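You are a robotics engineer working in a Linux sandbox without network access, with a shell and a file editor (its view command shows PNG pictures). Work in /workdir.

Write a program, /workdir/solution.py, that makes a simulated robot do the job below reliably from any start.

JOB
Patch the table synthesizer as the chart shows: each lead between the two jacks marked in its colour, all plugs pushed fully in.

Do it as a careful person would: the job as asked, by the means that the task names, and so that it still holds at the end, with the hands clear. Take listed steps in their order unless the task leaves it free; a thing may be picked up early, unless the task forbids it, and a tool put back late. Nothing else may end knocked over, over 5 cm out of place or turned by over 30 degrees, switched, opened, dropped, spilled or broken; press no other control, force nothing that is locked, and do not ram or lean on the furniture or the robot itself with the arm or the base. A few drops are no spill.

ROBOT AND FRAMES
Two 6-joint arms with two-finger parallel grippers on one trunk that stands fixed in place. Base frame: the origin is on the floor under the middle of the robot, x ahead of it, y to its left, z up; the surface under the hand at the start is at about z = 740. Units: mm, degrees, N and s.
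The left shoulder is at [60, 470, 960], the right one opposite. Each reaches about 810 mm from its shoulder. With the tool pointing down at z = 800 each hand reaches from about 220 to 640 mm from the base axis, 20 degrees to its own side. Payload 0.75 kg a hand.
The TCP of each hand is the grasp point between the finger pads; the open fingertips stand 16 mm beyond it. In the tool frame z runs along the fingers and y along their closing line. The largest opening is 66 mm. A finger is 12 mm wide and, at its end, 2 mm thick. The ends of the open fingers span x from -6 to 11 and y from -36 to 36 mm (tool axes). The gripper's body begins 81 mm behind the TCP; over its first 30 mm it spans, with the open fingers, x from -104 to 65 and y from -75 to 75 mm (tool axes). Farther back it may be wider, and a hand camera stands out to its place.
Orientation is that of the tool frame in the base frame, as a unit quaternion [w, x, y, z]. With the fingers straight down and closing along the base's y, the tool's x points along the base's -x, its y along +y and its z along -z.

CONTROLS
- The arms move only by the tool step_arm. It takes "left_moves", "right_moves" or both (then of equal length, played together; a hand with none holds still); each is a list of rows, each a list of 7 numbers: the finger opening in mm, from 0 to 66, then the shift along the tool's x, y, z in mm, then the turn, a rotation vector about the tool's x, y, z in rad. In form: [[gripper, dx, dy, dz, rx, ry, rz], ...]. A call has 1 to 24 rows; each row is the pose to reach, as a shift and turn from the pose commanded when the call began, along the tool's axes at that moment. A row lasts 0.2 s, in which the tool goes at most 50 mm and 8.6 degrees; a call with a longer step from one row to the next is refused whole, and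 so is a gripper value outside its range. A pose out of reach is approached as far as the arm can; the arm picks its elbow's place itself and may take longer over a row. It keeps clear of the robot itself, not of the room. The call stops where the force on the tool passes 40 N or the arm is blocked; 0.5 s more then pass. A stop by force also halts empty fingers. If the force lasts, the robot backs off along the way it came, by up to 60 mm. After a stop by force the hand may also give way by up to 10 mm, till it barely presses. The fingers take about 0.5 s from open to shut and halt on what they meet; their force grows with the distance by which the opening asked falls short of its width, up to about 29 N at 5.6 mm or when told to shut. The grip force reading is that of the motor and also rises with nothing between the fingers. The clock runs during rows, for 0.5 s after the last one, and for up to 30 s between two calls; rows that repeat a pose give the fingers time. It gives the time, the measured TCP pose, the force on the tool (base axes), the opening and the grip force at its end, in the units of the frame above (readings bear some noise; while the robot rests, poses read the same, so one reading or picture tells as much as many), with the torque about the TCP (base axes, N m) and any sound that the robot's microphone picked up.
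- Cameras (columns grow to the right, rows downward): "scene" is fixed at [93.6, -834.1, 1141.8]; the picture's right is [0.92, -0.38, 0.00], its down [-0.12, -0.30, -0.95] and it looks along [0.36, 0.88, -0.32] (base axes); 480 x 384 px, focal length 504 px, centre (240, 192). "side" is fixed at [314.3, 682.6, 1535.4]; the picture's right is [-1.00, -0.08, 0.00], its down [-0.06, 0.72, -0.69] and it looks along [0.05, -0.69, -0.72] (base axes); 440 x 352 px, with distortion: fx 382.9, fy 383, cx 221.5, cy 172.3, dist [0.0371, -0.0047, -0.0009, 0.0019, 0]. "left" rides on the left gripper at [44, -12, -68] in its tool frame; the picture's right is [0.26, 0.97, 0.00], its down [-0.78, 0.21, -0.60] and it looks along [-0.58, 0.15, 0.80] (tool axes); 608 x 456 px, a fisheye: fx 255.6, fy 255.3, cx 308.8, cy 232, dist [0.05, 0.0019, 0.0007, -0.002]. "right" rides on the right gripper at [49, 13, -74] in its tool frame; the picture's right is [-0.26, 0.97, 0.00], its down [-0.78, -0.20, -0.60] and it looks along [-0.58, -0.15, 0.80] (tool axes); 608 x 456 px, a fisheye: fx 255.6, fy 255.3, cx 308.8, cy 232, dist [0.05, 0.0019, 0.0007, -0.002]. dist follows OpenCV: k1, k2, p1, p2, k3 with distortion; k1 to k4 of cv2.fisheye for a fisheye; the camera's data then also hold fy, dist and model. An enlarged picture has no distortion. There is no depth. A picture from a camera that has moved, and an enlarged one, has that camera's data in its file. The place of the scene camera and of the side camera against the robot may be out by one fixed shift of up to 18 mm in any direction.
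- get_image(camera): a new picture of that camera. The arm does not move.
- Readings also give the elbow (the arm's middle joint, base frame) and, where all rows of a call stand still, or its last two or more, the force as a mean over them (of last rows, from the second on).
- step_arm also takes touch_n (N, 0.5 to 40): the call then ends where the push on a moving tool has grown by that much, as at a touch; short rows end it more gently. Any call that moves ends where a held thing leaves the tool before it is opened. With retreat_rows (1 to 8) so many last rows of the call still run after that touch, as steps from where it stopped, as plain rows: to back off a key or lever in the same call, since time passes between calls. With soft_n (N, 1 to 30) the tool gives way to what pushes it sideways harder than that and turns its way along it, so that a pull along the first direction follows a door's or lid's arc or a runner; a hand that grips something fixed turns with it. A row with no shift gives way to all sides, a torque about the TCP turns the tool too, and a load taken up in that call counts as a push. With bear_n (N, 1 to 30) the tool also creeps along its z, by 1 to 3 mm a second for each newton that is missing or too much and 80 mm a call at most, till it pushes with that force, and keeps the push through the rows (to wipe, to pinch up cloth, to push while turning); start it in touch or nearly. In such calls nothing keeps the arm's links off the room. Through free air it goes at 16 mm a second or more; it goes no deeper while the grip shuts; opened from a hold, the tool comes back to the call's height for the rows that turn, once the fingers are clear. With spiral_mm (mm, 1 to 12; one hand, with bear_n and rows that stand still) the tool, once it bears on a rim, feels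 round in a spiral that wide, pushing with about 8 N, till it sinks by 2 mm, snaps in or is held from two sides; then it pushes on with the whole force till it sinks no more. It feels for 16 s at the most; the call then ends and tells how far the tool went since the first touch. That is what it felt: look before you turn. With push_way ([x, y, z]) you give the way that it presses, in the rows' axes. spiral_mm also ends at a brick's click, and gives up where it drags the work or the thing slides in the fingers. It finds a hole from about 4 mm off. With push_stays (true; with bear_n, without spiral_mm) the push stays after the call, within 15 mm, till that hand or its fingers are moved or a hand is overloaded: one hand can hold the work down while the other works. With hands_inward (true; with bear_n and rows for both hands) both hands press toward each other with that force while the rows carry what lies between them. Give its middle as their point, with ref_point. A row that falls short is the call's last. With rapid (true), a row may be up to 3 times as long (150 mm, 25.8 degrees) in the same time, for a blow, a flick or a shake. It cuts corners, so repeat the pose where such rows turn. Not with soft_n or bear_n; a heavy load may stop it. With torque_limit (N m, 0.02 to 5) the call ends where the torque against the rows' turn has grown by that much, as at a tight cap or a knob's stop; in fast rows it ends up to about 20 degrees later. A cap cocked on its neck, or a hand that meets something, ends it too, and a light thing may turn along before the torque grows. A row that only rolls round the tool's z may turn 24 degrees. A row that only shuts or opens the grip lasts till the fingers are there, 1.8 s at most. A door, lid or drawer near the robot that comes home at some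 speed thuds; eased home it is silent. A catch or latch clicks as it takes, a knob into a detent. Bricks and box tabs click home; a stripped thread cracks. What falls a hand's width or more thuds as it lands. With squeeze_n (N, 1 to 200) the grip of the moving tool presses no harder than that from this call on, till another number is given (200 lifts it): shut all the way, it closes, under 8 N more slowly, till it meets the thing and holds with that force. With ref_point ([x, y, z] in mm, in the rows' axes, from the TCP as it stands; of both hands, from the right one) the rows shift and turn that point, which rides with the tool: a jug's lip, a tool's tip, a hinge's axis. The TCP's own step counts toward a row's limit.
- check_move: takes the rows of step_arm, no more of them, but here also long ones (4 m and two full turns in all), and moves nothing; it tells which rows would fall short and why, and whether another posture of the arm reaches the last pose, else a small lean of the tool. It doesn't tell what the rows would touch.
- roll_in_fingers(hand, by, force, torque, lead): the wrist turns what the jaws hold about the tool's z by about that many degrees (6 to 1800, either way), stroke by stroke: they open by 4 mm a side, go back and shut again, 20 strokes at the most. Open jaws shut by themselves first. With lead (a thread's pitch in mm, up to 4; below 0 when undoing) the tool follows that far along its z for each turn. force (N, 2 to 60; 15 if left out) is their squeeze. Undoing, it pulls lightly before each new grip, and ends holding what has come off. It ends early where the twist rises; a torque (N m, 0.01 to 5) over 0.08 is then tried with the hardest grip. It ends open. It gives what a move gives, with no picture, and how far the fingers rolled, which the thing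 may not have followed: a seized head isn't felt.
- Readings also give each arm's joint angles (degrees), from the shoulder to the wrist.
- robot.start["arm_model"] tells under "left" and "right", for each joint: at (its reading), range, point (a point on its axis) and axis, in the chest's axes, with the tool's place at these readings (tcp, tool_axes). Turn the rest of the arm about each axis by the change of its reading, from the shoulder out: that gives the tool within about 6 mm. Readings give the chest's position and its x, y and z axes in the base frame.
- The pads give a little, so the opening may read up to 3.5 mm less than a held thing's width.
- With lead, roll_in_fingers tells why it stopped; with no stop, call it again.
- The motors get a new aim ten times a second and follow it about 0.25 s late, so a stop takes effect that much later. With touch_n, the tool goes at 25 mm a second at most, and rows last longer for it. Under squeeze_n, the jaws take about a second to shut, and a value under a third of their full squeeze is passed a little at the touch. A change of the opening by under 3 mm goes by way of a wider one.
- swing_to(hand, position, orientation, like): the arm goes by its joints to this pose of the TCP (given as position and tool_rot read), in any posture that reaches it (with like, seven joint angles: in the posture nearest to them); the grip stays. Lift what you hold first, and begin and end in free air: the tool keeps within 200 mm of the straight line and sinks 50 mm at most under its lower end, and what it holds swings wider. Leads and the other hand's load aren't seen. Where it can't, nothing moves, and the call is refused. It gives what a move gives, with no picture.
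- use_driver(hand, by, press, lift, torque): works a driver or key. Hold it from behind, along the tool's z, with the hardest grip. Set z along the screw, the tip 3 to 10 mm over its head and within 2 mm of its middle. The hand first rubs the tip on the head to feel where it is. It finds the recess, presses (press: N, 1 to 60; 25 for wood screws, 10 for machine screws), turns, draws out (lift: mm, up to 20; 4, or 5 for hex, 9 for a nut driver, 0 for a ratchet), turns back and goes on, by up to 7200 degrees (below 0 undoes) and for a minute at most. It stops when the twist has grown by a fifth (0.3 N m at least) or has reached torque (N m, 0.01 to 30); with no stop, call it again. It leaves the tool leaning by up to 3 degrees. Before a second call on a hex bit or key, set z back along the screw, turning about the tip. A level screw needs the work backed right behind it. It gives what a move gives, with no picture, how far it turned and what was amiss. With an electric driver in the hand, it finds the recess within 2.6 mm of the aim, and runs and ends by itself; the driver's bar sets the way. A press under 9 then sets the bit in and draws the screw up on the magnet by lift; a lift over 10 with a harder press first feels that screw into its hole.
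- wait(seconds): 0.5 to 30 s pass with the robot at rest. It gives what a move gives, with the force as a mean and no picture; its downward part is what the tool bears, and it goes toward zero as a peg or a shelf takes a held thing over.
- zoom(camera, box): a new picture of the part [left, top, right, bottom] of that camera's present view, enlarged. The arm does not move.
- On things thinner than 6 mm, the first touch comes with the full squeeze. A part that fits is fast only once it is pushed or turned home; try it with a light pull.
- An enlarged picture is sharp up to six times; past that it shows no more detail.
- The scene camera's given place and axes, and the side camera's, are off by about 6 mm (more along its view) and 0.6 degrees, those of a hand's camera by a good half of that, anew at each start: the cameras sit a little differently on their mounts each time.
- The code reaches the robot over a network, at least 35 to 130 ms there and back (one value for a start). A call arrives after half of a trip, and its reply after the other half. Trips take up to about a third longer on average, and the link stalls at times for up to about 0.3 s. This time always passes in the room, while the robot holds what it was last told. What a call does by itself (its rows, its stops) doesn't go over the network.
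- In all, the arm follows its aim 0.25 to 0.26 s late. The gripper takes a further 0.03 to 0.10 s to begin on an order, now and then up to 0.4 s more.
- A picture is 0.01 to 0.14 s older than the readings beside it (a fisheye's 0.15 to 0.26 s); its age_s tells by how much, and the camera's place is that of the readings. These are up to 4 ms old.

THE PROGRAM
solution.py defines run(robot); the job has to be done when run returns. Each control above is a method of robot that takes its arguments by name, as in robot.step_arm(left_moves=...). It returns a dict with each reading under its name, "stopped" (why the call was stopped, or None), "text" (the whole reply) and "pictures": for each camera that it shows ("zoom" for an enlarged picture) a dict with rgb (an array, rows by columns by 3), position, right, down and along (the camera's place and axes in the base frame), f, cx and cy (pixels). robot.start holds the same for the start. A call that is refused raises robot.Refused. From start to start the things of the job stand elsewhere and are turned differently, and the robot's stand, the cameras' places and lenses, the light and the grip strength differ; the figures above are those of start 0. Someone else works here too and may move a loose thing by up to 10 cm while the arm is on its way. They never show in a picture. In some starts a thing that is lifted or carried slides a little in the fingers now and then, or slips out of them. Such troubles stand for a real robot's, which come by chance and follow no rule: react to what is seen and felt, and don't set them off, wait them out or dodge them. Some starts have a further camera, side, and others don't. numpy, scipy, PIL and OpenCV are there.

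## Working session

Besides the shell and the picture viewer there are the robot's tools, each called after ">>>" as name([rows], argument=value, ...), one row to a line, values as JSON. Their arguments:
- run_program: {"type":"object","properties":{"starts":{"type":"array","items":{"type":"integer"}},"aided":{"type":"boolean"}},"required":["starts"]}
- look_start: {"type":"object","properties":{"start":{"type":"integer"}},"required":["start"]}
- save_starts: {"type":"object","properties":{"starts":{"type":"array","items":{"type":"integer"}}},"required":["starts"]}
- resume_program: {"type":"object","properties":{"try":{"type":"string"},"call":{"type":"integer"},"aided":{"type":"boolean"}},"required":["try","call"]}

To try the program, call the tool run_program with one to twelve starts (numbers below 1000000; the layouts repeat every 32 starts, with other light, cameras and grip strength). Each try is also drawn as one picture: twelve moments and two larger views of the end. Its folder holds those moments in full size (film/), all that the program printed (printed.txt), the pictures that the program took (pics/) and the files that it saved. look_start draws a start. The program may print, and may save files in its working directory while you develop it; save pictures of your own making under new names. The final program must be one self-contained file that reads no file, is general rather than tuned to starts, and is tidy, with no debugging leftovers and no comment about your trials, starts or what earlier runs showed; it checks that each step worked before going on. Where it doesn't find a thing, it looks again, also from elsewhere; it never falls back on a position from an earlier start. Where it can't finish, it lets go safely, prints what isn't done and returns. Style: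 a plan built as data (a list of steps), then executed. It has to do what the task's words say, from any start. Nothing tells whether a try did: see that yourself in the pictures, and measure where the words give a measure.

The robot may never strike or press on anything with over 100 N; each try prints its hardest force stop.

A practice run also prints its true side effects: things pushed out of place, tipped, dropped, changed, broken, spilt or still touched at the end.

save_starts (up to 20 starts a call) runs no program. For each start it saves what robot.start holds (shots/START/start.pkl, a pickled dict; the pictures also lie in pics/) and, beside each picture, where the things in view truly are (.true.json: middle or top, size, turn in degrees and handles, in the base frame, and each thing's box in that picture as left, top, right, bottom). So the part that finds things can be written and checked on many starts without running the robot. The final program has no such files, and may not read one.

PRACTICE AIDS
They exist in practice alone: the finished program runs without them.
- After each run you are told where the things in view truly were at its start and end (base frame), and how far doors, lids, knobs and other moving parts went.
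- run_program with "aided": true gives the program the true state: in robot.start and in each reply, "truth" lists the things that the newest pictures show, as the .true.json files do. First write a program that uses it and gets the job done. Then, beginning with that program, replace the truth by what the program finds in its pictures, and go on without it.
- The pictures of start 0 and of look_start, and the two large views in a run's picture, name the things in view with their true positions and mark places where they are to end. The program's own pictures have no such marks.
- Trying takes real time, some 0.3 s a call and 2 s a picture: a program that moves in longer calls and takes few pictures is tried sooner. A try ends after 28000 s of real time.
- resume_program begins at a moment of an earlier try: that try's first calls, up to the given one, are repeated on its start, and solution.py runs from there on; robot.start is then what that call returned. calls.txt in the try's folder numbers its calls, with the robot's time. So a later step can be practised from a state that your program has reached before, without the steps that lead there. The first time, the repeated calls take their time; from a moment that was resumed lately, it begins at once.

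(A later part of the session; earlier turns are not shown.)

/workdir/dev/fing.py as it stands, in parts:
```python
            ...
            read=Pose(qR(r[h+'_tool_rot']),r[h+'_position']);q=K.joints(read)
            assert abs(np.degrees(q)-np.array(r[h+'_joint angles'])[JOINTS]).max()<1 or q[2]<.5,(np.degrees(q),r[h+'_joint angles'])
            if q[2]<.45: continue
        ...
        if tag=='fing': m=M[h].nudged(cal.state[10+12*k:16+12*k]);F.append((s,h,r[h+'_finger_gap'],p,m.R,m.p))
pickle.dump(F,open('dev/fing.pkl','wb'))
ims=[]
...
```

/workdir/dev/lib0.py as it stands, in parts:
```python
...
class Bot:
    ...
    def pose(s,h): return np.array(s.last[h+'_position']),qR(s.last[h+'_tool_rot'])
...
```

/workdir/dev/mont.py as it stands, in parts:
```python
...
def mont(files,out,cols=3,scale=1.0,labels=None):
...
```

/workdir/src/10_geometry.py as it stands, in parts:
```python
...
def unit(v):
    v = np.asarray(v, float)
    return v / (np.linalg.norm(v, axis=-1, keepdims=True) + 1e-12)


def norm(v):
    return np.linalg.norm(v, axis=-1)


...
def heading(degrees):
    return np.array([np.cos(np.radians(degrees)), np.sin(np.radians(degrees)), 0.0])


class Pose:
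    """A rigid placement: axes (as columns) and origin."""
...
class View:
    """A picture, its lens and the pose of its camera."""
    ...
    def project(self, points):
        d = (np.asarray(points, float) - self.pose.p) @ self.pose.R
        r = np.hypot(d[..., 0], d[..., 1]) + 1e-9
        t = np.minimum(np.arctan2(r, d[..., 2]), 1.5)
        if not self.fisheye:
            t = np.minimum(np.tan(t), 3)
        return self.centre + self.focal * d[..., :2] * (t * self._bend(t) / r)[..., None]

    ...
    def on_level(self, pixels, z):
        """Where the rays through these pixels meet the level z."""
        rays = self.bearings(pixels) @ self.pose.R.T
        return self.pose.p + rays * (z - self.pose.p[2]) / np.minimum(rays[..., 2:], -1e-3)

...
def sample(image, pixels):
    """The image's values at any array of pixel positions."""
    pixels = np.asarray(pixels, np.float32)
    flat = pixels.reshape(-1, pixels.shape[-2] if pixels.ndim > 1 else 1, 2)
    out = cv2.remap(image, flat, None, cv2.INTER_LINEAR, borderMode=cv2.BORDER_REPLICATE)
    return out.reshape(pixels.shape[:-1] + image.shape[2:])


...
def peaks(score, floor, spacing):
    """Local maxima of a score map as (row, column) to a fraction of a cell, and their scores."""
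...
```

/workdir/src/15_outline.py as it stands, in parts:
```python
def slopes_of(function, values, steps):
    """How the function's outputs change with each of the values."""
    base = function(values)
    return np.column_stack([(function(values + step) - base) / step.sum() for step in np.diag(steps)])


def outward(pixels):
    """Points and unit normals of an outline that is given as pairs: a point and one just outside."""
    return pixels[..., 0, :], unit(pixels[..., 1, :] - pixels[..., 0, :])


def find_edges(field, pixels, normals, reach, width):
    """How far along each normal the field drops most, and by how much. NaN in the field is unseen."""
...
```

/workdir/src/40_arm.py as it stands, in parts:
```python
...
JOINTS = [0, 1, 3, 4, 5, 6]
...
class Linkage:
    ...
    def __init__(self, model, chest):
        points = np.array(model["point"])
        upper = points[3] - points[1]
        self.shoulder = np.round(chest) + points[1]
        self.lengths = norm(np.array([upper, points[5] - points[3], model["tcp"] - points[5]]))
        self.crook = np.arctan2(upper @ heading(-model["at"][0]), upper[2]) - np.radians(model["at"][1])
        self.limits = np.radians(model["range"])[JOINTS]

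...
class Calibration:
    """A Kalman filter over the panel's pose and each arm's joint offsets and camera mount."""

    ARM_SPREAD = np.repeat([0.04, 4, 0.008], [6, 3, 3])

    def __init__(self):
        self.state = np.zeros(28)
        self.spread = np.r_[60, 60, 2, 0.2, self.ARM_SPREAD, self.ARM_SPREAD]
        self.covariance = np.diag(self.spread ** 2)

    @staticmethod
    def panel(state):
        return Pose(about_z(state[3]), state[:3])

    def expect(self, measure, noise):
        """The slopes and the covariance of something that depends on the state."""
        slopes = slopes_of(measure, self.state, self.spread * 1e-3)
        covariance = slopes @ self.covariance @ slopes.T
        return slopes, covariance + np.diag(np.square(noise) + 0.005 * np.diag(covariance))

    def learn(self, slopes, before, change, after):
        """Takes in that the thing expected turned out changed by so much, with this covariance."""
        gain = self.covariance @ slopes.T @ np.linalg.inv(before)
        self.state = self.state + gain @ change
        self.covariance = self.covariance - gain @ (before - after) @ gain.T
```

View /workdir/view/a.png

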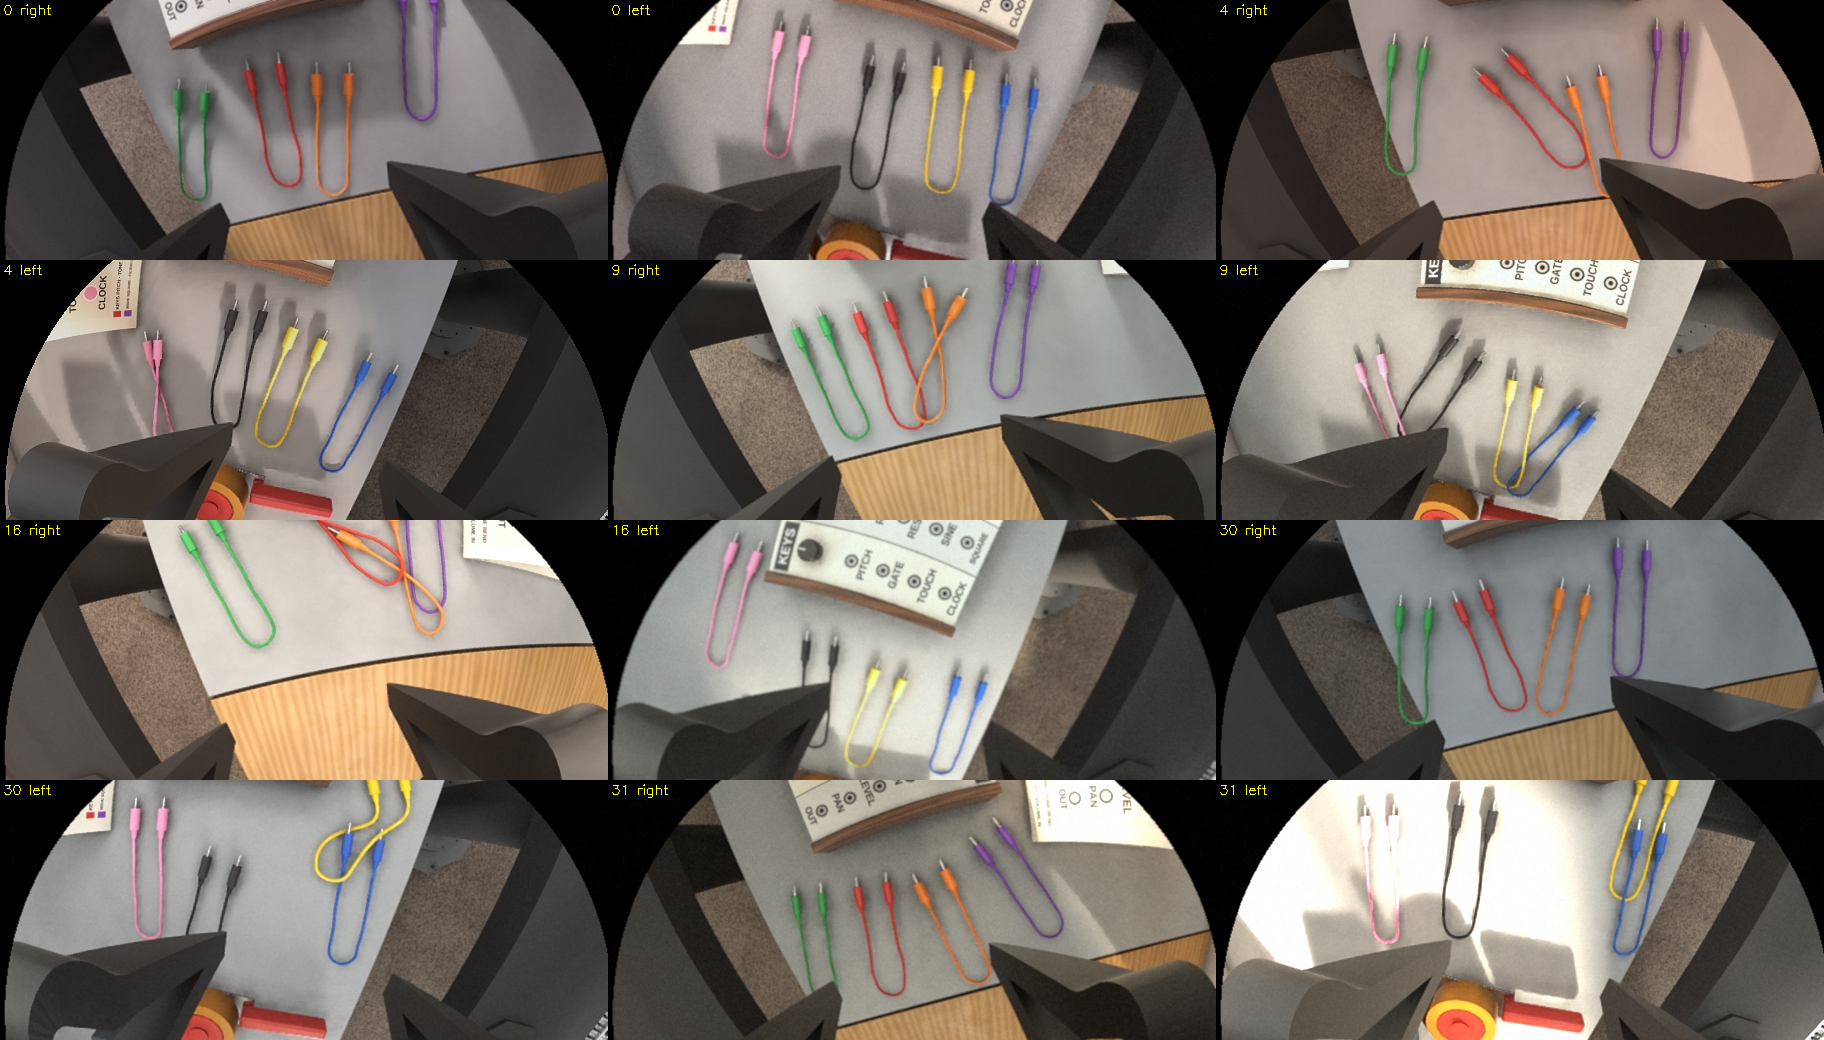

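```bash
cd /workdir && python3 - <<'E'
import re
s=open('src/40_arm.py').read()
s=s.replace('''        self.crook = np.arctan2(upper @ heading(-model["at"][0]), upper[2]) - np.radians(model["at"][1])
''','''        ahead = np.cross(model["axis"][1], UP)
        self.crook = np.arctan2(upper @ ahead, upper[2]) - np.radians(model["at"][1])
''').replace('[0.04, 4, 0.008]','[0.04, 6, 0.008]')
open('src/40_arm.py','w').write(s)
s=open('dev/fing.py').read()
s=s.replace("abs(np.degrees(q)-np.array(r[h+'_joint angles'])[JOINTS])","abs(abs(np.degrees(q))-abs(np.array(r[h+'_joint angles'])[JOINTS]))")
open('dev/fing.py','w').write(s)
E
python3 -m dev.fing
```

```text
fail 0 left
0 left [0.51 0.29 0.28 0.1  0.1  0.09] [31.15  7.94  6.09  1.92  0.54  0.73  1.23  0.14] mount [ 44.95 -11.21 -67.76] [  8.5   -1.48 -12.79] [0.36 0.51 0.82] 0.003
fail 0 right
0 right [0.45 0.66 0.47 0.12 0.11 0.19] [15.7   3.07  3.27  3.32  0.77  0.55  1.51  1.6 ] mount [ 49.42  12.43 -73.51] [-2.3   1.66  2.79] [0.39 0.47 0.8 ] 0.003
[430.69  -6.2  794.71  -0.07]
9 left [0.41 0.27 0.45 0.22 0.08 0.08] [27.57  4.05  1.32  0.83  0.93  0.77  1.34  0.92] mount [ 48.9  -12.42 -73.56] [ 1.68 -1.42  2.22] [0.33 0.48 0.73] 0.003
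fail 9 right
9 right [0.38 0.49 0.38 0.11 0.05 0.09] [8.14 1.67 1.91 0.68 1.12 0.72 1.03 0.91] mount [ 49.04  12.91 -74.11] [-4.38 -0.99  1.77] [0.47 0.49 0.87] 0.003
[471.24  62.25 796.96   0.09]
4 left [0.37 0.41 0.34 0.08 0.06 0.1 ] [35.62  5.04  0.69  1.07  0.3   0.71  0.79  0.92] mount [ 49.61 -13.07 -73.9 ] [ 2.19 -0.11 -3.43] [0.36 0.5  0.78] 0.003
fail 4 right
4 right [0.44 0.61 0.42 0.1  0.08 0.08] [13.04  1.62  1.48  2.08  0.82  0.98  0.92  0.84] mount [ 48.39  12.31 -74.18] [-2.44  2.36  3.08] [0.4  0.47 0.84] 0.003
[500.58  11.52 794.21  -0.06]
12 left [0.59 0.68 0.3  0.14 0.09 0.1 ] [27.22  8.25  3.44  2.79  0.85  1.21  0.83  0.54] mount [ 48.7  -11.88 -73.43] [-1.8  -2.11 -0.06] [0.37 0.47 0.84] 0.003
fail 12 right
12 right [0.47 0.55 0.43 0.15 0.09 0.09] [10.58 10.06  2.99  2.06  1.41  0.75  1.62  1.38] mount [ 49.35  12.76 -73.68] [-4.67  0.58 -0.67] [0.36 0.45 0.8 ] 0.003
[466.83 -47.31 794.15   0.2 ]
```

View /workdir/view/a.png

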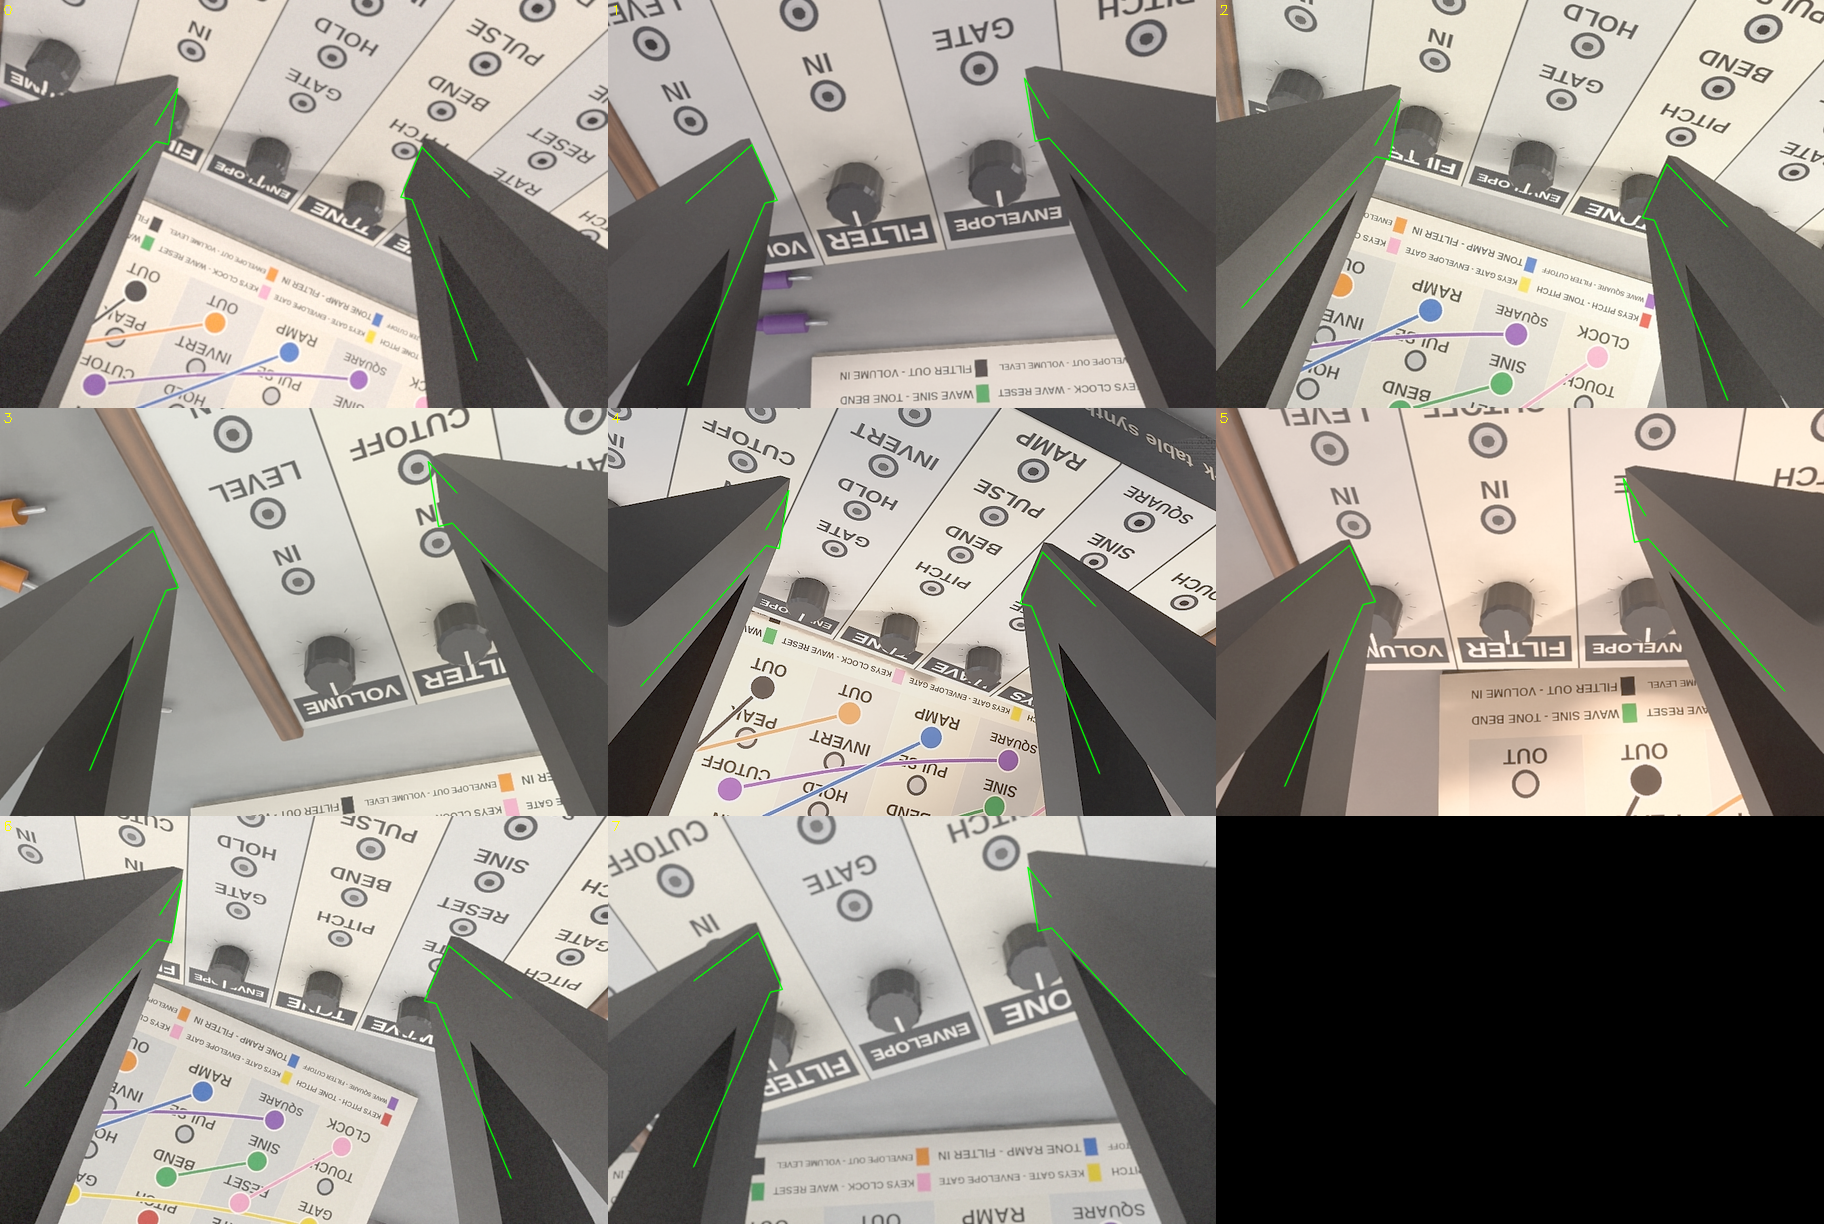

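```bash
cd /workdir && cat > dev/fing2.py <<'E'
from dev.load import *
F=pickle.load(open('dev/fing.pkl','rb'))
keys=sorted({f[:2] for f in F})
L0=np.array([[14,14,-9],[8,2,16],[8,0,16],[-3,0,16],[-14,0,-9.]])
def outline(x,s,h,g,p,R,o):
    L=L0+x[:15].reshape(5,3);i=15+3*keys.index((s,h));v=View(p,Pose(R,o+x[i:i+3]));P=[];N=[]
    for sg in(1,-1):
        for a,b,n in((0,1,12),(2,3,6),(3,4,12)):
            t=np.linspace(.1,.9,n)[:,None];u=v.project((L[a]*(1-t)+L[b]*t+[0,g/2,0])*[1,sg,1]);d=unit(u[-1]-u[0])
            P.append(u);N.append(np.tile([-d[1]*sg,d[0]*sg],(n,1)))
    return np.vstack(P),np.vstack(N)
sg=np.r_[[5,5,.01,3,.01,.01,.01,.3,.01,3,.3,.01,5,5,.01],[.5,.5,.9]*8];x=np.zeros(39)
for reach in (40,30,20,12,6,4,4):
    A=np.diag(1/sg**2);b=-A@x;res=[]
    for f in F:
        if f[2]<30: continue
        g=cv2.cvtColor(f[3]['rgb'],cv2.COLOR_RGB2GRAY).astype(np.float32);fld=-np.minimum(g,130)/100
        P,N=outline(x,*f);off,w=find_edges(fld,P,N,np.full(len(P),reach*1.),2.);w=w*(P.min(1)>5)*(P.max(1)<600)
        J=slopes_of(lambda y:(outline(y,*f)[0]*N).sum(1),x,sg*.01)
        w=(w>.3)/(1+(off/reach*3)**2)/4;A+=J.T*w@J;b+=J.T*w@off;res+=list(off[w>0])
    x+=np.linalg.solve(A,b);print(reach,np.median(np.abs(res)))
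print(L0+x[:15].reshape(5,3));print(x[15:].reshape(-1,3))
ims=[]
for f in F:
    if f[2]<30: continue
    im=(255*(f[3]['rgb'][...,::-1]/255)**.6).astype(np.uint8).copy()
    for u,n in zip(*outline(x,*f)): cv2.line(im,np.int32(u),np.int32(u+n*6),(0,0,255),1)
    ims.append(im[200:])
mont(ims[:6],'view/a.png',3,1)
E
python3 -m dev.fing2
```

```text
40 5.5577097336451216
30 1.8440641090273857
20 1.1106160283088684
12 0.6938543915748596
6 0.43870415290196735
4 0.3689462343851725
4 0.34481199582417804
[[ 12.76  14.56  -9.  ]
 [  8.32   2.    16.  ]
 [  8.    -0.04  16.  ]
 [ -1.55  -0.09  16.  ]
 [-10.81   2.53  -9.  ]]
[[-0.26  0.14  0.13]
 [ 0.06 -0.21  0.46]
 [ 0.05  0.18 -0.73]
 [ 0.24 -0.52  0.15]
 [ 0.04  0.28 -0.16]
 [ 0.18 -0.49  1.21]
 [-0.03  0.03 -0.16]
 [-0.34 -0.32 -0.06]]
```

View /workdir/view/a.png

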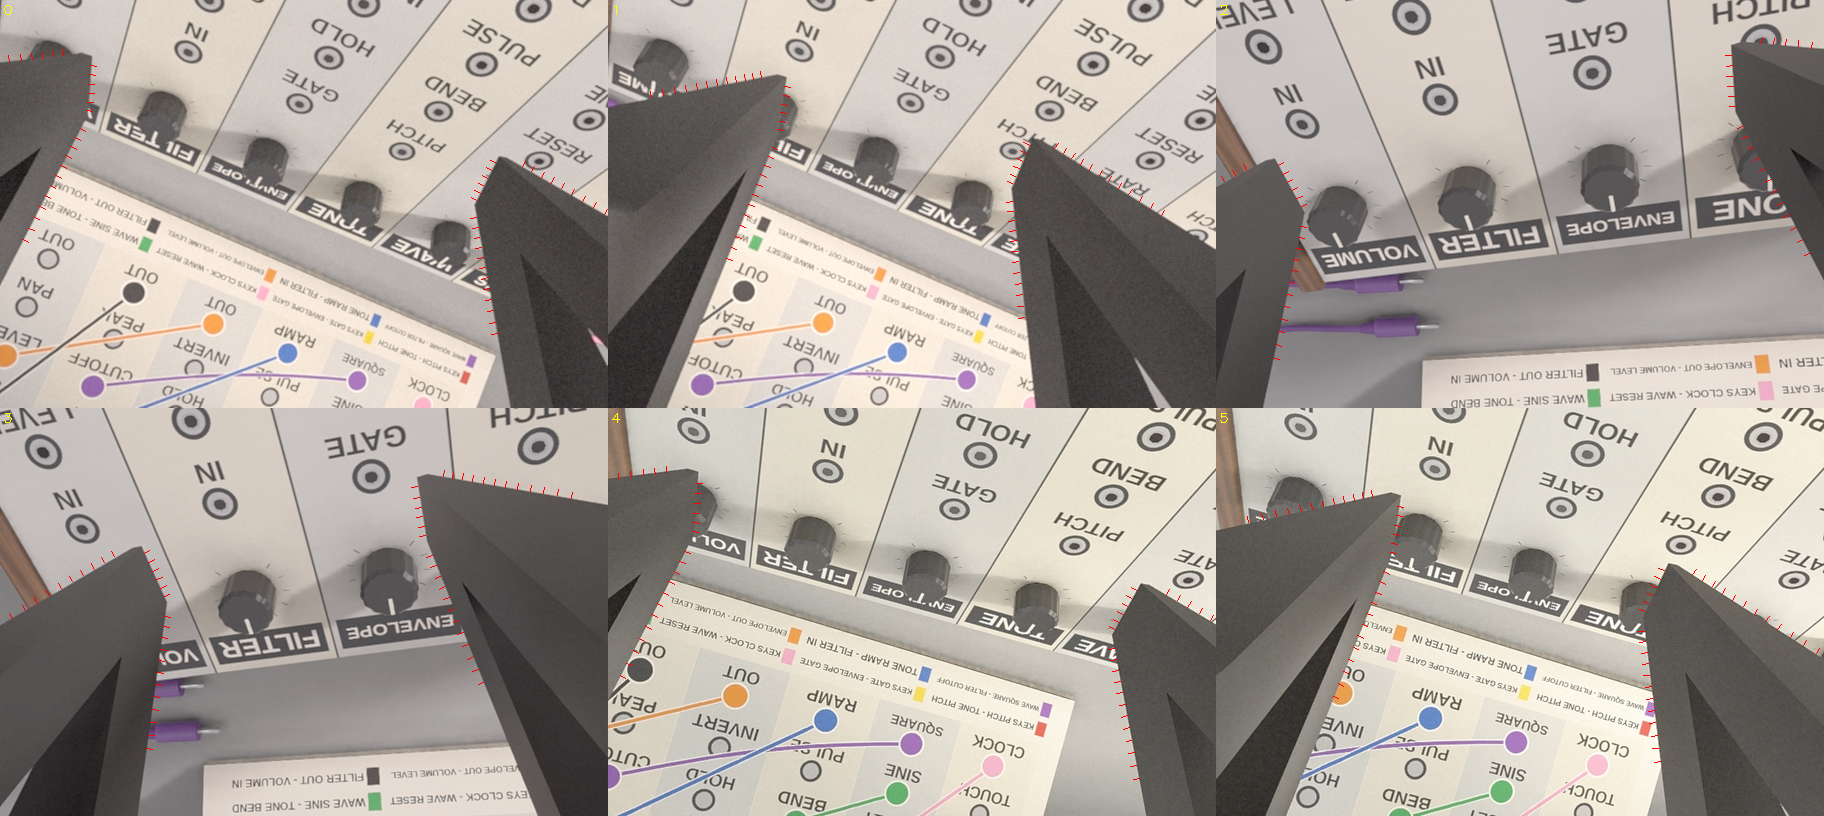

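```bash
cd /workdir && python3 - <<'E'
from dev.load import *
# colour statistics of saturated blobs after white balance
def wb(rgb):
    f=rgb.astype(np.float32);s=f[::4,::4].reshape(-1,3);mx=s.max(1);ok=(mx>70)&(mx<250)&(s.min(1)>.7*mx)
    g=np.median(s[ok]/s[ok].mean(1,keepdims=True),0);return f/g/255,g
for s in (0,4,9,16,30,31):
    out=pickle.load(open(f'runs/007_start{s}/snaps.pkl','rb'))[0]
    for t,h,p,r,c in out:
        if t in('leads','near'):
            f,g=wb(cv2.GaussianBlur(p['rgb'],(0,0),.8));hsv=cv2.cvtColor(f,cv2.COLOR_RGB2HSV)
            m=((hsv[...,1]>.2)&(hsv[...,2]>.2)).astype(np.uint8);m=cv2.erode(m,np.ones((6,6)))
            n,l,st,ce=cv2.connectedComponentsWithStats(m)
            hsv[...,0]=(hsv[...,0]+40)%360-40
            print(s,h[0],t,g,' '.join('%d/%.2f/%.2f%s'%(*x[:3],'*'*int(x[3]>300)) for x in sorted((*np.median(hsv[l==i],0),st[i,4]) for i in range(1,n) if st[i,4]>25)))
E
```

```text
0 r leads [1.03 0.98 0.99] 1/0.66/0.55 1/0.65/0.55 20/0.40/0.32* 23/0.74/0.66 23/0.72/0.66 30/0.42/0.45 31/0.51/0.43* 31/0.43/0.48 31/0.42/0.48 31/0.44/0.45 32/0.48/0.41 32/0.46/0.58* 49/0.61/0.78 132/0.56/0.43 133/0.57/0.42 216/0.28/0.33 217/0.27/0.34* 271/0.52/0.48 272/0.53/0.59
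0 l leads [1.05 0.99 0.97] -33/0.25/0.95 -32/0.24/0.96 2/0.67/0.45* 21/0.42/0.53* 22/0.44/0.44* 27/0.65/0.73* 34/0.43/0.71* 50/0.77/0.92 50/0.77/0.93 184/0.39/0.33* 221/0.68/0.75 221/0.67/0.75 273/0.37/0.36*
0 r near [1.05 0.99 0.97] 19/0.39/0.43* 26/0.80/0.85 30/0.40/0.59*
4 r leads [1.12 0.98 0.91] 1/0.62/0.71 1/0.63/0.70 20/0.61/0.71 26/0.67/0.86 26/0.67/0.85 30/0.48/0.60 32/0.52/0.84* 33/0.41/0.60 33/0.42/0.71* 34/0.44/0.66 34/0.41/0.63 48/0.65/0.52 133/0.53/0.60 133/0.53/0.59 216/0.27/0.46 217/0.28/0.48* 276/0.44/0.59 277/0.45/0.55
4 l leads [1.06 0.99 0.95] -24/0.33/0.75 -19/0.38/0.78 3/0.67/0.62* 21/0.45/0.54* 24/0.29/0.39* 25/0.47/0.53* 33/0.44/0.66* 62/0.49/0.84 65/0.45/0.85 185/0.41/0.36* 220/0.69/0.73 221/0.71/0.67 268/0.44/0.43*
4 r near [1.11 0.99 0.9 ] 17/0.30/0.43* 21/0.23/0.54 22/0.25/0.24 24/0.69/0.77 26/0.22/0.79* 27/0.25/0.24 27/0.23/0.25 30/0.39/0.64*
9 r leads [1.02 1.01 0.97] 1/0.63/0.77 2/0.62/0.86 19/0.60/0.73 25/0.69/0.88 25/0.65/0.79 26/0.70/0.90 27/0.21/0.40* 33/0.44/0.54 33/0.42/0.75* 33/0.49/0.63* 33/0.48/0.57 33/0.40/0.61 34/0.42/0.66 34/0.42/0.63 47/0.63/0.75 132/0.53/0.71 132/0.53/0.68 215/0.28/0.47* 271/0.50/0.65 271/0.49/0.65
9 l leads [1.05 1.01 0.94] 3/0.67/0.49* 13/0.45/0.51* 19/0.36/0.42* 22/0.43/0.54* 29/0.67/0.82* 35/0.39/0.86* 64/0.38/0.95 68/0.32/0.96 183/0.35/0.38* 220/0.65/0.86 220/0.67/0.82 277/0.36/0.41*
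9 r near [1.03 1.01 0.96] 1/0.62/0.79 1/0.64/0.95* 20/0.33/0.57* 21/0.28/0.59 23/0.72/0.82* 24/0.75/0.83 32/0.36/0.87* 32/0.39/0.71*
16 r leads [1.07 1.   0.94] 2/0.60/0.76 14/0.63/0.86 26/0.21/0.46 26/0.21/0.51 27/0.21/0.41 27/0.21/0.44 27/0.21/0.43 27/0.21/0.45 28/0.57/0.92* 30/0.57/0.92 34/0.40/0.68 34/0.42/0.87* 34/0.42/0.78 34/0.44/0.68 34/0.43/0.76 34/0.45/0.73 46/0.62/0.74 132/0.52/0.80 132/0.52/0.85 215/0.28/0.56* 216/0.27/0.54
16 l leads [1.02 1.01 0.96] -31/0.33/0.88 -31/0.34/0.87 3/0.67/0.57* 19/0.42/0.53* 21/0.33/0.48* 24/0.36/0.47* 25/0.23/0.22 25/0.23/0.23 26/0.23/0.50 28/0.50/0.48 30/0.37/0.45 35/0.39/0.92* 63/0.38/0.96 65/0.37/0.97 184/0.38/0.44* 219/0.65/0.94 219/0.65/0.94 278/0.35/0.54*
16 r near [1.06 1.   0.94] 2/0.66/0.80* 21/0.37/0.43* 30/0.44/0.63 32/0.43/0.77* 131/0.53/0.62* 221/0.68/0.83 269/0.49/0.65 270/0.48/0.66
30 r leads [0.97 1.01 1.02] 2/0.63/0.68 2/0.63/0.69 21/0.36/0.33* 24/0.71/0.78 24/0.71/0.79 27/0.21/0.31 28/0.21/0.29 28/0.21/0.29 31/0.52/0.52* 31/0.45/0.48 31/0.48/0.57 32/0.47/0.63* 45/0.65/0.49 131/0.54/0.54 131/0.54/0.55 216/0.25/0.37 271/0.47/0.56 272/0.48/0.56
30 l leads [1.01 1.   0.99] -28/0.34/0.98 -27/0.34/0.98 3/0.67/0.72* 19/0.31/0.40 23/0.46/0.57* 32/0.31/0.65* 34/0.42/0.71* 52/0.75/0.98 53/0.72/0.98 180/0.36/0.45* 221/0.64/0.81 221/0.64/0.80 271/0.41/0.49*
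30 r near [0.98 1.01 1.  ] 1/0.64/0.68 20/0.34/0.43* 26/0.78/0.82 31/0.42/0.66* 50/0.77/0.84
31 r leads [1.06 1.02 0.93] 1/0.60/0.66 1/0.61/0.66 21/0.35/0.38* 23/0.71/0.79 23/0.72/0.85 24/0.56/0.81 30/0.52/0.59* 31/0.48/0.58* 31/0.45/0.64 32/0.43/0.68* 46/0.64/0.64 132/0.51/0.51 133/0.51/0.53 215/0.26/0.44 216/0.26/0.43 269/0.48/0.61 270/0.47/0.64
31 l leads [1.06 1.01 0.93] 15/0.41/0.53* 20/0.66/0.91* 51/0.77/0.83 51/0.72/0.90 54/0.33/0.94* 70/0.45/0.65* 179/0.34/0.48* 222/0.66/0.76 222/0.65/0.76 271/0.38/0.58*
31 r near [1.08 1.02 0.9 ] 19/0.26/0.39 25/0.83/0.70 28/0.43/0.53* 31/0.37/0.57* 126/0.50/0.97 277/0.48/1.06
```

```bash
cd /workdir && cat >> src/15_outline.py <<'E'
def fit_outline(outline, fields, start, covariance, reaches):
    """Fits values so that outline(values) lies on the fields' edges; gives them and their covariance.

    The outline holds, for each field, pairs of pixels 1 mm apart: a point on it and one outside.
    """
    information, values = np.linalg.inv(covariance), np.array(start, float)
    steps = np.sqrt(np.diag(covariance)) * 1e-3
    for reach in reaches:
        pairs = outline(values)
        scale = np.concatenate([norm(p[:, 1] - p[:, 0]) for p in pairs])
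        normals = np.concatenate([unit(p[:, 1] - p[:, 0]) for p in pairs])
        offsets, drops = np.hstack([find_edges(field, p, reach) for field, p in zip(fields, pairs)])
        slopes = slopes_of(lambda v: np.sum(np.concatenate(outline(v))[:, 0] * normals, 1), values, steps)
        noise = np.hypot(0.7, scale * reach / 5)
        weighted = slopes.T * np.clip(3 * drops - 0.4, 0, 1) / (noise ** 2 + offsets ** 2)
        covariance = np.linalg.inv(information + weighted @ slopes)
        values = values + covariance @ (weighted @ offsets + information @ (start - values))
    return values, covariance, np.clip(3 * drops - 0.4, 0, 1) * (np.abs(offsets) < 2 * noise)


E
python3 - <<'E'
s=open('/workdir/src/15_outline.py').read()
a=s.index('def outward');b=s.index('def fit_outline')
s=s[:a]+'''def find_edges(field, pairs, reach):
    """How far outward of each point (in pixels) the field drops most, and by how much. NaN is unseen."""
    outward = pairs[:, 1] - pairs[:, 0]
    step = np.maximum(0.5, norm(outward) * reach / 10)[:, None]
    places = np.arange(-15, 16)
    profile = sample(field, pairs[:, :1] + unit(outward)[:, None] * (step * places)[..., None])
    drop = np.nan_to_num(profile[:, :-6] + profile[:, 1:-5] + profile[:, 2:-4]
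                         - profile[:, 4:-2] - profile[:, 5:-1] - profile[:, 6:]) / 3
    offsets, rows = step * places[3:-3], np.arange(len(pairs))
    nearness = np.exp(-0.7 * (offsets / (1 + reach * norm(outward)[:, None])) ** 2)
    best = 1 + np.argmax((drop * nearness)[:, 1:-1], 1)
    before, top, after = drop[rows, best - 1], drop[rows, best], drop[rows, best + 1]
    vertex = np.clip(0.5 * (after - before) / np.maximum(2 * top - before - after, 1e-4), -1, 1)
    return offsets[rows, best] + vertex * step[:, 0], top


'''+s[b:]
open('/workdir/src/15_outline.py','w').write(s)
E
cat > src/30_plug.py <<'E'
# ---------------------------------------------------------------- the plugs

# For each colour: the range of its hue in degrees, and the saturations at which it begins and is full.
PALETTE = {"red": (-8, 9, 0.15, 0.5), "orange": (16, 34, 0.35, 0.62), "yellow": (43, 75, 0.1, 0.4),
           "green": (105, 160, 0.12, 0.42), "blue": (200, 238, 0.2, 0.52), "purple": (255, 295, 0.1, 0.38),
           "pink": (305, 345, 0.05, 0.2)}
BODY, RADIUS, PIN, TAIL = 13.0, 6.0, 27.0, 23.0  # from the body's middle to its ends, side, tip and tail


def balanced_hsv(rgb):
    """Hue, saturation and value after the picture's greys have been made neutral."""
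    some = rgb[::4, ::4].reshape(-1, 3).astype(np.float32) + 1
    greys = some[(some.max(1) > 70) & (some.max(1) < 250) & (some.min(1) > 0.7 * some.max(1))]
    cast = np.median(greys / greys.mean(1, keepdims=True), 0) if len(greys) > 300 else 1
    return cv2.cvtColor(cv2.GaussianBlur(np.float32(rgb / cast / 255), (0, 0), 0.7), cv2.COLOR_RGB2HSV)


def likeness(hsv, colour):
    """How much each pixel looks like a lead of this colour, from 0 to 1."""
    hue, saturation, value = np.moveaxis(hsv, -1, 0)
    if colour == "black":
        return np.clip((0.5 - value) / 0.25, 0, 1) * np.clip((0.14 - saturation * value) / 0.06, 0, 1)
    low, high, faint, full = PALETTE[colour]
    off = np.abs((hue - (low + high) / 2 + 180) % 360 - 180) - (high - low) / 2
    saturation = saturation * np.clip(value / 0.12, 0, 1)
    return np.clip(1 - off / 6, 0, 1) * np.clip((saturation - faint) / (full - faint), 0, 1)


def plug_outline(view, middle, axis):
    """The outline of a plug's body and tail, as pairs of pixels: a point on it and one 1 mm outside."""
    middle, axis = middle[..., None, :], unit(axis)[..., None, :]
    sight = middle - view.pose.p
    side = unit(np.cross(axis, sight))
    across = np.cross(side, axis)
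    forward = np.cross(unit(sight), side)
    along = np.array([-11, -7.5, -4, 0, 4, 7.5, 11, -17, -19, -21, -26, -29])[:, None]
    radii = np.array([RADIUS] * 7 + [3.5, 3.2, 2.9, 2, 2])[:, None]
    points = [middle + axis * along + side * radii * sign for sign in (1, -1)]
    normals = [side * sign + 0 * along for sign in (1, -1)]
    for end, degrees in ((1, (25, 40, 55, 70, 90, 110, 125, 140, 155)), (-1, (15, 25, 35, 145, 155, 165))):
        cos, sin = np.cos(np.radians(degrees))[:, None], np.sin(np.radians(degrees))[:, None]
        slant = np.sum(unit(sight + axis * end * BODY) * axis, -1, keepdims=True)
        points.append(middle + axis * end * BODY + RADIUS * (side * cos - across * sin * end * np.sign(slant)))
        normals.append(unit(side * cos * np.abs(slant) + forward * sin * end))
    points, normals = np.concatenate(points, -2), np.concatenate(normals, -2)
    return view.project(np.stack([points, points + normals], -2))


class Plug:
    """A plug's place: the middle of its body and the direction of its pin."""

    def __init__(self, middle, axis, covariance=None, support=0.0):
        self.middle, self.axis = np.array(middle, float), unit(axis)
        self.covariance, self.support = covariance, support

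    def at(self, along):
        return self.middle + np.multiply.outer(along, self.axis)


def fit_plug(views, fields, guess, spread, reaches=(4, 3, 2, 1.5, 1, 1)):
    def outline(values):
        return [plug_outline(view, values[:3], values[3:]) for view in views]

    values, covariance, held = fit_outline(outline, fields, np.r_[guess.middle, guess.axis],
                                           np.diag(np.square(spread)), reaches)
    return Plug(values[:3], values[3:], covariance, held.mean())


def contrast(view, field, middles, axes, margin):
    """How well each guess at a plug parts the field's inside from its outside."""
    pairs = plug_outline(view, middles, axes)
    points, outward = pairs[..., 0, :], (pairs[..., 1, :] - pairs[..., 0, :]) * margin
    return np.nan_to_num(sample(field, points - outward) - sample(field, points + outward), nan=0.2).mean(-1)


def find_plugs(view, field, levels):
    """All plugs that the field shows between these two levels, the surest first."""
    thickness = cv2.distanceTransform(np.uint8(np.nan_to_num(field) > 0.5), cv2.DIST_L2, 5)
    cells, radii = peaks(cv2.GaussianBlur(thickness, (0, 0), 1), 2, 9)
    axes = np.array([heading(a) * np.cos(dip) - UP * np.sin(dip) for a in range(0, 360, 15) for dip in (0, 0.6)])
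    plugs = []
    for pixel, radius in zip(cells[:, ::-1], radii):
        spots = np.array([view.on_level(pixel, z) for z in np.linspace(*levels, 3)])
        sizes = (radius + 0.5) * norm(spots - view.pose.p) / view.focal[0]
        spots = spots[(sizes > 3.5) & (sizes < 13)]
        if not len(spots) or any(norm(view.project(p.at([-8, 0, 8])) - pixel).min() < radius for p in plugs):
            continue
        middles = spots[:, None, None] + np.array([-6, 0, 6])[:, None, None] * axes
        middles, turned = (a.reshape(-1, 3) for a in np.broadcast_arrays(middles, axes))
        scores = contrast(view, field, middles, turned, 2)
        best = np.argmax(scores)
        if scores[best] > 0.35:
            plug = fit_plug([view], [field], Plug(middles[best], turned[best]), [15, 15, 15, 0.3, 0.3, 0.3])
            if plug.support > 0.55:
                plugs.append(plug)
    return sorted(plugs, key=lambda plug: -plug.support)


E
cat > dev/t_find.py <<'E'
from dev.load import *
def draw(im,v,p,col=(0,0,255)):
    for u in plug_outline(v,p.middle,p.axis)[:,0]: cv2.circle(im,np.int32(np.round(u)),0,col,-1)
    u=v.project(p.at(PIN));cv2.circle(im,np.int32(np.round(u)),1,col,-1)
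if __name__=='__main__':
  ims=[]
  for s in (0,4,9,16,30,31):
    out=pickle.load(open(f'runs/007_start{s}/snaps.pkl','rb'))[0]
    for t,h,p,r,c in out:
        if t in('leads',):
            v=View(p);t0=time.time();hsv=balanced_hsv(v.rgb);im=v.rgb[...,::-1].copy();txt=''
            for c in list(PALETTE)+['black']:
                for g in find_plugs(v,likeness(hsv,c),(746,801)):
                    draw(im,v,g,(255,255,255));txt+=' %s %.2f z%d d%.1f;'%(c,g.support,g.middle[2],g.axis[2])
            print(s,h,'%.2f'%(time.time()-t0),txt);ims.append(im[:260])
  mont(ims,'view/a.png',3,1)
E
python3 -m dev.t_find
```

```text
0 right 0.32  red 1.00 z782 d-0.7; red 1.00 z780 d-0.7; orange 1.00 z762 d-0.7; orange 1.00 z765 d-0.7; green 1.00 z761 d-0.7; green 1.00 z763 d-0.7; blue 0.74 z812 d-0.6; black 0.59 z807 d-0.4; black 0.55 z804 d-0.6;
0 left 0.90  orange 0.74 z797 d-0.5; orange 0.72 z797 d-0.4; yellow 0.95 z790 d-0.8; yellow 0.95 z792 d-0.8; yellow 0.72 z764 d-0.5; yellow 0.61 z726 d-0.9; yellow 0.61 z726 d-0.9; yellow 0.59 z743 d-0.6; yellow 0.59 z744 d-0.6; blue 1.00 z733 d0.0; blue 1.00 z743 d-0.7; pink 0.92 z803 d-0.7; pink 0.87 z808 d-0.8; pink 0.67 z737 d-0.9; pink 0.62 z730 d-0.8; pink 0.59 z731 d-0.8; pink 0.59 z731 d-0.8; pink 0.57 z737 d-0.8; pink 0.56 z755 d-0.5; pink 0.56 z725 d-0.7; pink 0.56 z728 d-0.7; pink 0.56 z729 d-0.9; black 0.89 z734 d0.0; black 0.80 z735 d-0.0; black 0.60 z794 d-0.6; black 0.60 z801 d-0.6; black 0.56 z809 d-0.5;
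4 right 0.29  red 1.00 z775 d-0.7; red 1.00 z753 d-0.1; orange 0.97 z740 d-0.8; orange 0.76 z739 d-0.5; orange 0.72 z741 d-0.5; green 1.00 z775 d-0.7; green 0.96 z766 d-0.0; blue 0.82 z803 d-0.5; purple 1.00 z764 d-0.6; purple 1.00 z747 d-0.5; black 0.91 z802 d0.1; black 0.90 z801 d-0.4; black 0.82 z793 d-0.6; black 0.73 z808 d-0.5; black 0.58 z807 d-0.6;
4 left 0.50  red 0.77 z733 d-0.7; orange 0.87 z790 d-0.6; yellow 0.92 z789 d-0.8; yellow 0.85 z788 d-0.8; yellow 0.62 z757 d-0.6; yellow 0.59 z733 d-0.9; yellow 0.59 z731 d-0.9; blue 1.00 z756 d-0.7; blue 1.00 z779 d-0.7; pink 0.82 z741 d-0.8; pink 0.77 z732 d-0.8; pink 0.74 z824 d-0.7; pink 0.64 z725 d-0.9; pink 0.62 z827 d-0.5; pink 0.59 z744 d-0.7; black 0.97 z762 d-0.7; black 0.96 z750 d-0.6; black 0.59 z796 d-0.5;
9 right 0.31  red 1.00 z760 d0.1; red 1.00 z769 d-0.6; orange 1.00 z765 d-0.6; orange 1.00 z745 d0.0; green 1.00 z764 d-0.6; green 1.00 z766 d-0.6; blue 0.77 z802 d-0.5; blue 0.74 z816 d-0.6; purple 0.92 z786 d-0.6; purple 0.90 z765 d-0.4; black 0.95 z805 d-0.6; black 0.61 z812 d-0.5;
9 left 0.44  orange 0.73 z807 d-0.5; orange 0.72 z800 d-0.5; orange 0.69 z804 d-0.7; yellow 0.79 z732 d-0.8; yellow 0.79 z746 d-0.1; yellow 0.78 z744 d-0.4; yellow 0.72 z731 d-0.8; yellow 0.62 z737 d-0.8; blue 1.00 z757 d-0.7; blue 1.00 z756 d-0.7; pink 0.90 z734 d-0.8; pink 0.77 z726 d-0.8; pink 0.76 z733 d-0.8; pink 0.74 z732 d-0.8; pink 0.67 z735 d-0.8; pink 0.62 z728 d-0.8; pink 0.59 z732 d-0.9; pink 0.59 z728 d-0.8; black 0.90 z730 d-0.6; black 0.79 z735 d-0.6; black 0.79 z794 d-0.6; black 0.76 z772 d-0.5;
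16 right 0.20  orange 0.86 z746 d0.1; orange 0.59 z743 d-0.8; green 1.00 z753 d-0.3; green 0.64 z793 d-0.6; blue 0.79 z800 d-0.5; blue 0.74 z819 d-0.6; black 0.71 z806 d0.0;
16 left 0.43  orange 0.74 z809 d-0.6; orange 0.70 z801 d-0.5; orange 0.70 z810 d-0.6; yellow 0.95 z731 d-0.7; yellow 0.94 z733 d-0.8; yellow 0.72 z748 d-0.4; yellow 0.63 z796 d-0.5; blue 0.82 z751 d-0.5; blue 0.78 z752 d-0.5; pink 0.95 z816 d-0.8; pink 0.90 z819 d-0.7; pink 0.61 z736 d-0.8; pink 0.59 z731 d-0.8; pink 0.57 z729 d-0.8; black 0.83 z726 d-0.6; black 0.77 z725 d-0.5;
30 right 0.33  red 1.00 z776 d-0.7; red 0.99 z768 d0.1; orange 1.00 z748 d-0.7; orange 1.00 z745 d-0.7; green 1.00 z775 d-0.7; green 0.74 z787 d-0.5; blue 0.74 z807 d-0.6; purple 1.00 z758 d-0.6; purple 1.00 z766 d-0.6; black 0.69 z820 d-0.5; black 0.57 z802 d-0.5;
30 left 1.42  red 0.79 z740 d-0.7; orange 0.85 z799 d-0.6; orange 0.72 z797 d-0.5; orange 0.72 z803 d-0.6; yellow 0.69 z811 d-0.5; yellow 0.62 z728 d-0.9; yellow 0.59 z726 d-0.8; yellow 0.58 z727 d-0.8; yellow 0.58 z734 d-0.8; yellow 0.56 z723 d-0.8; blue 1.00 z753 d-0.6; blue 0.95 z748 d-0.7; purple 0.71 z800 d0.0; pink 0.90 z821 d-0.6; pink 0.85 z801 d0.1; pink 0.66 z726 d-0.8; pink 0.66 z726 d-0.8; pink 0.64 z726 d-0.8; pink 0.64 z726 d-0.8; pink 0.64 z726 d-0.8; pink 0.64 z726 d-0.8; pink 0.64 z729 d-0.8; pink 0.64 z726 d-0.8; pink 0.64 z726 d-0.8; pink 0.63 z730 d-0.8; pink 0.62 z730 d-0.8; pink 0.62 z726 d-0.8; pink 0.62 z726 d-0.8; pink 0.62 z725 d-0.8; pink 0.62 z725 d-0.8; pink 0.62 z725 d-0.8; pink 0.62 z725 d-0.8; pink 0.62 z726 d-0.8; pink 0.62 z744 d-0.8; pink 0.62 z733 d-0.8; pink 0.62 z733 d-0.8; pink 0.62 z724 d-0.9; pink 0.62 z736 d-0.8; pink 0.59 z726 d-0.8; pink 0.59 z726 d-0.8; pink 0.59 z726 d-0.8; pink 0.59 z726 d-0.8; pink 0.59 z733 d-0.8; pink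 0.59 z729 d-0.8; pink 0.59 z724 d-0.9; pink 0.59 z729 d-0.8; pink 0.59 z726 d-0.8; pink 0.58 z729 d-0.8; pink 0.58 z729 d-0.8; pink 0.58 z729 d-0.8; pink 0.56 z734 d-0.9; pink 0.56 z739 d-0.9; black 0.95 z741 d-0.6; black 0.94 z750 d-0.7;
31 right 0.38  red 1.00 z756 d-0.8; red 1.00 z754 d-0.7; orange 1.00 z747 d-0.8; orange 1.00 z747 d-0.8; orange 0.89 z743 d-0.5; orange 0.81 z811 d-0.5; green 1.00 z751 d-0.7; green 1.00 z751 d-0.7; blue 0.82 z806 d-0.5; purple 1.00 z747 d-0.2; purple 1.00 z752 d-0.2; black 0.96 z804 d-0.5; black 0.93 z793 d-0.6; black 0.59 z812 d-0.6;
31 left 0.47  red 0.65 z803 d-0.0; yellow 0.79 z794 d-0.2; yellow 0.74 z769 d-0.7; yellow 0.72 z795 d-0.4; yellow 0.72 z793 d-0.4; yellow 0.72 z800 d-0.4; yellow 0.69 z807 d-0.4; yellow 0.69 z804 d-0.4; yellow 0.69 z796 d-0.5; yellow 0.64 z819 d-0.4; blue 1.00 z766 d-0.6; blue 1.00 z767 d-0.6; purple 0.73 z800 d0.0; pink 0.65 z748 d-0.8; pink 0.64 z733 d-0.8; pink 0.63 z738 d-0.8; pink 0.60 z733 d-0.8;
```

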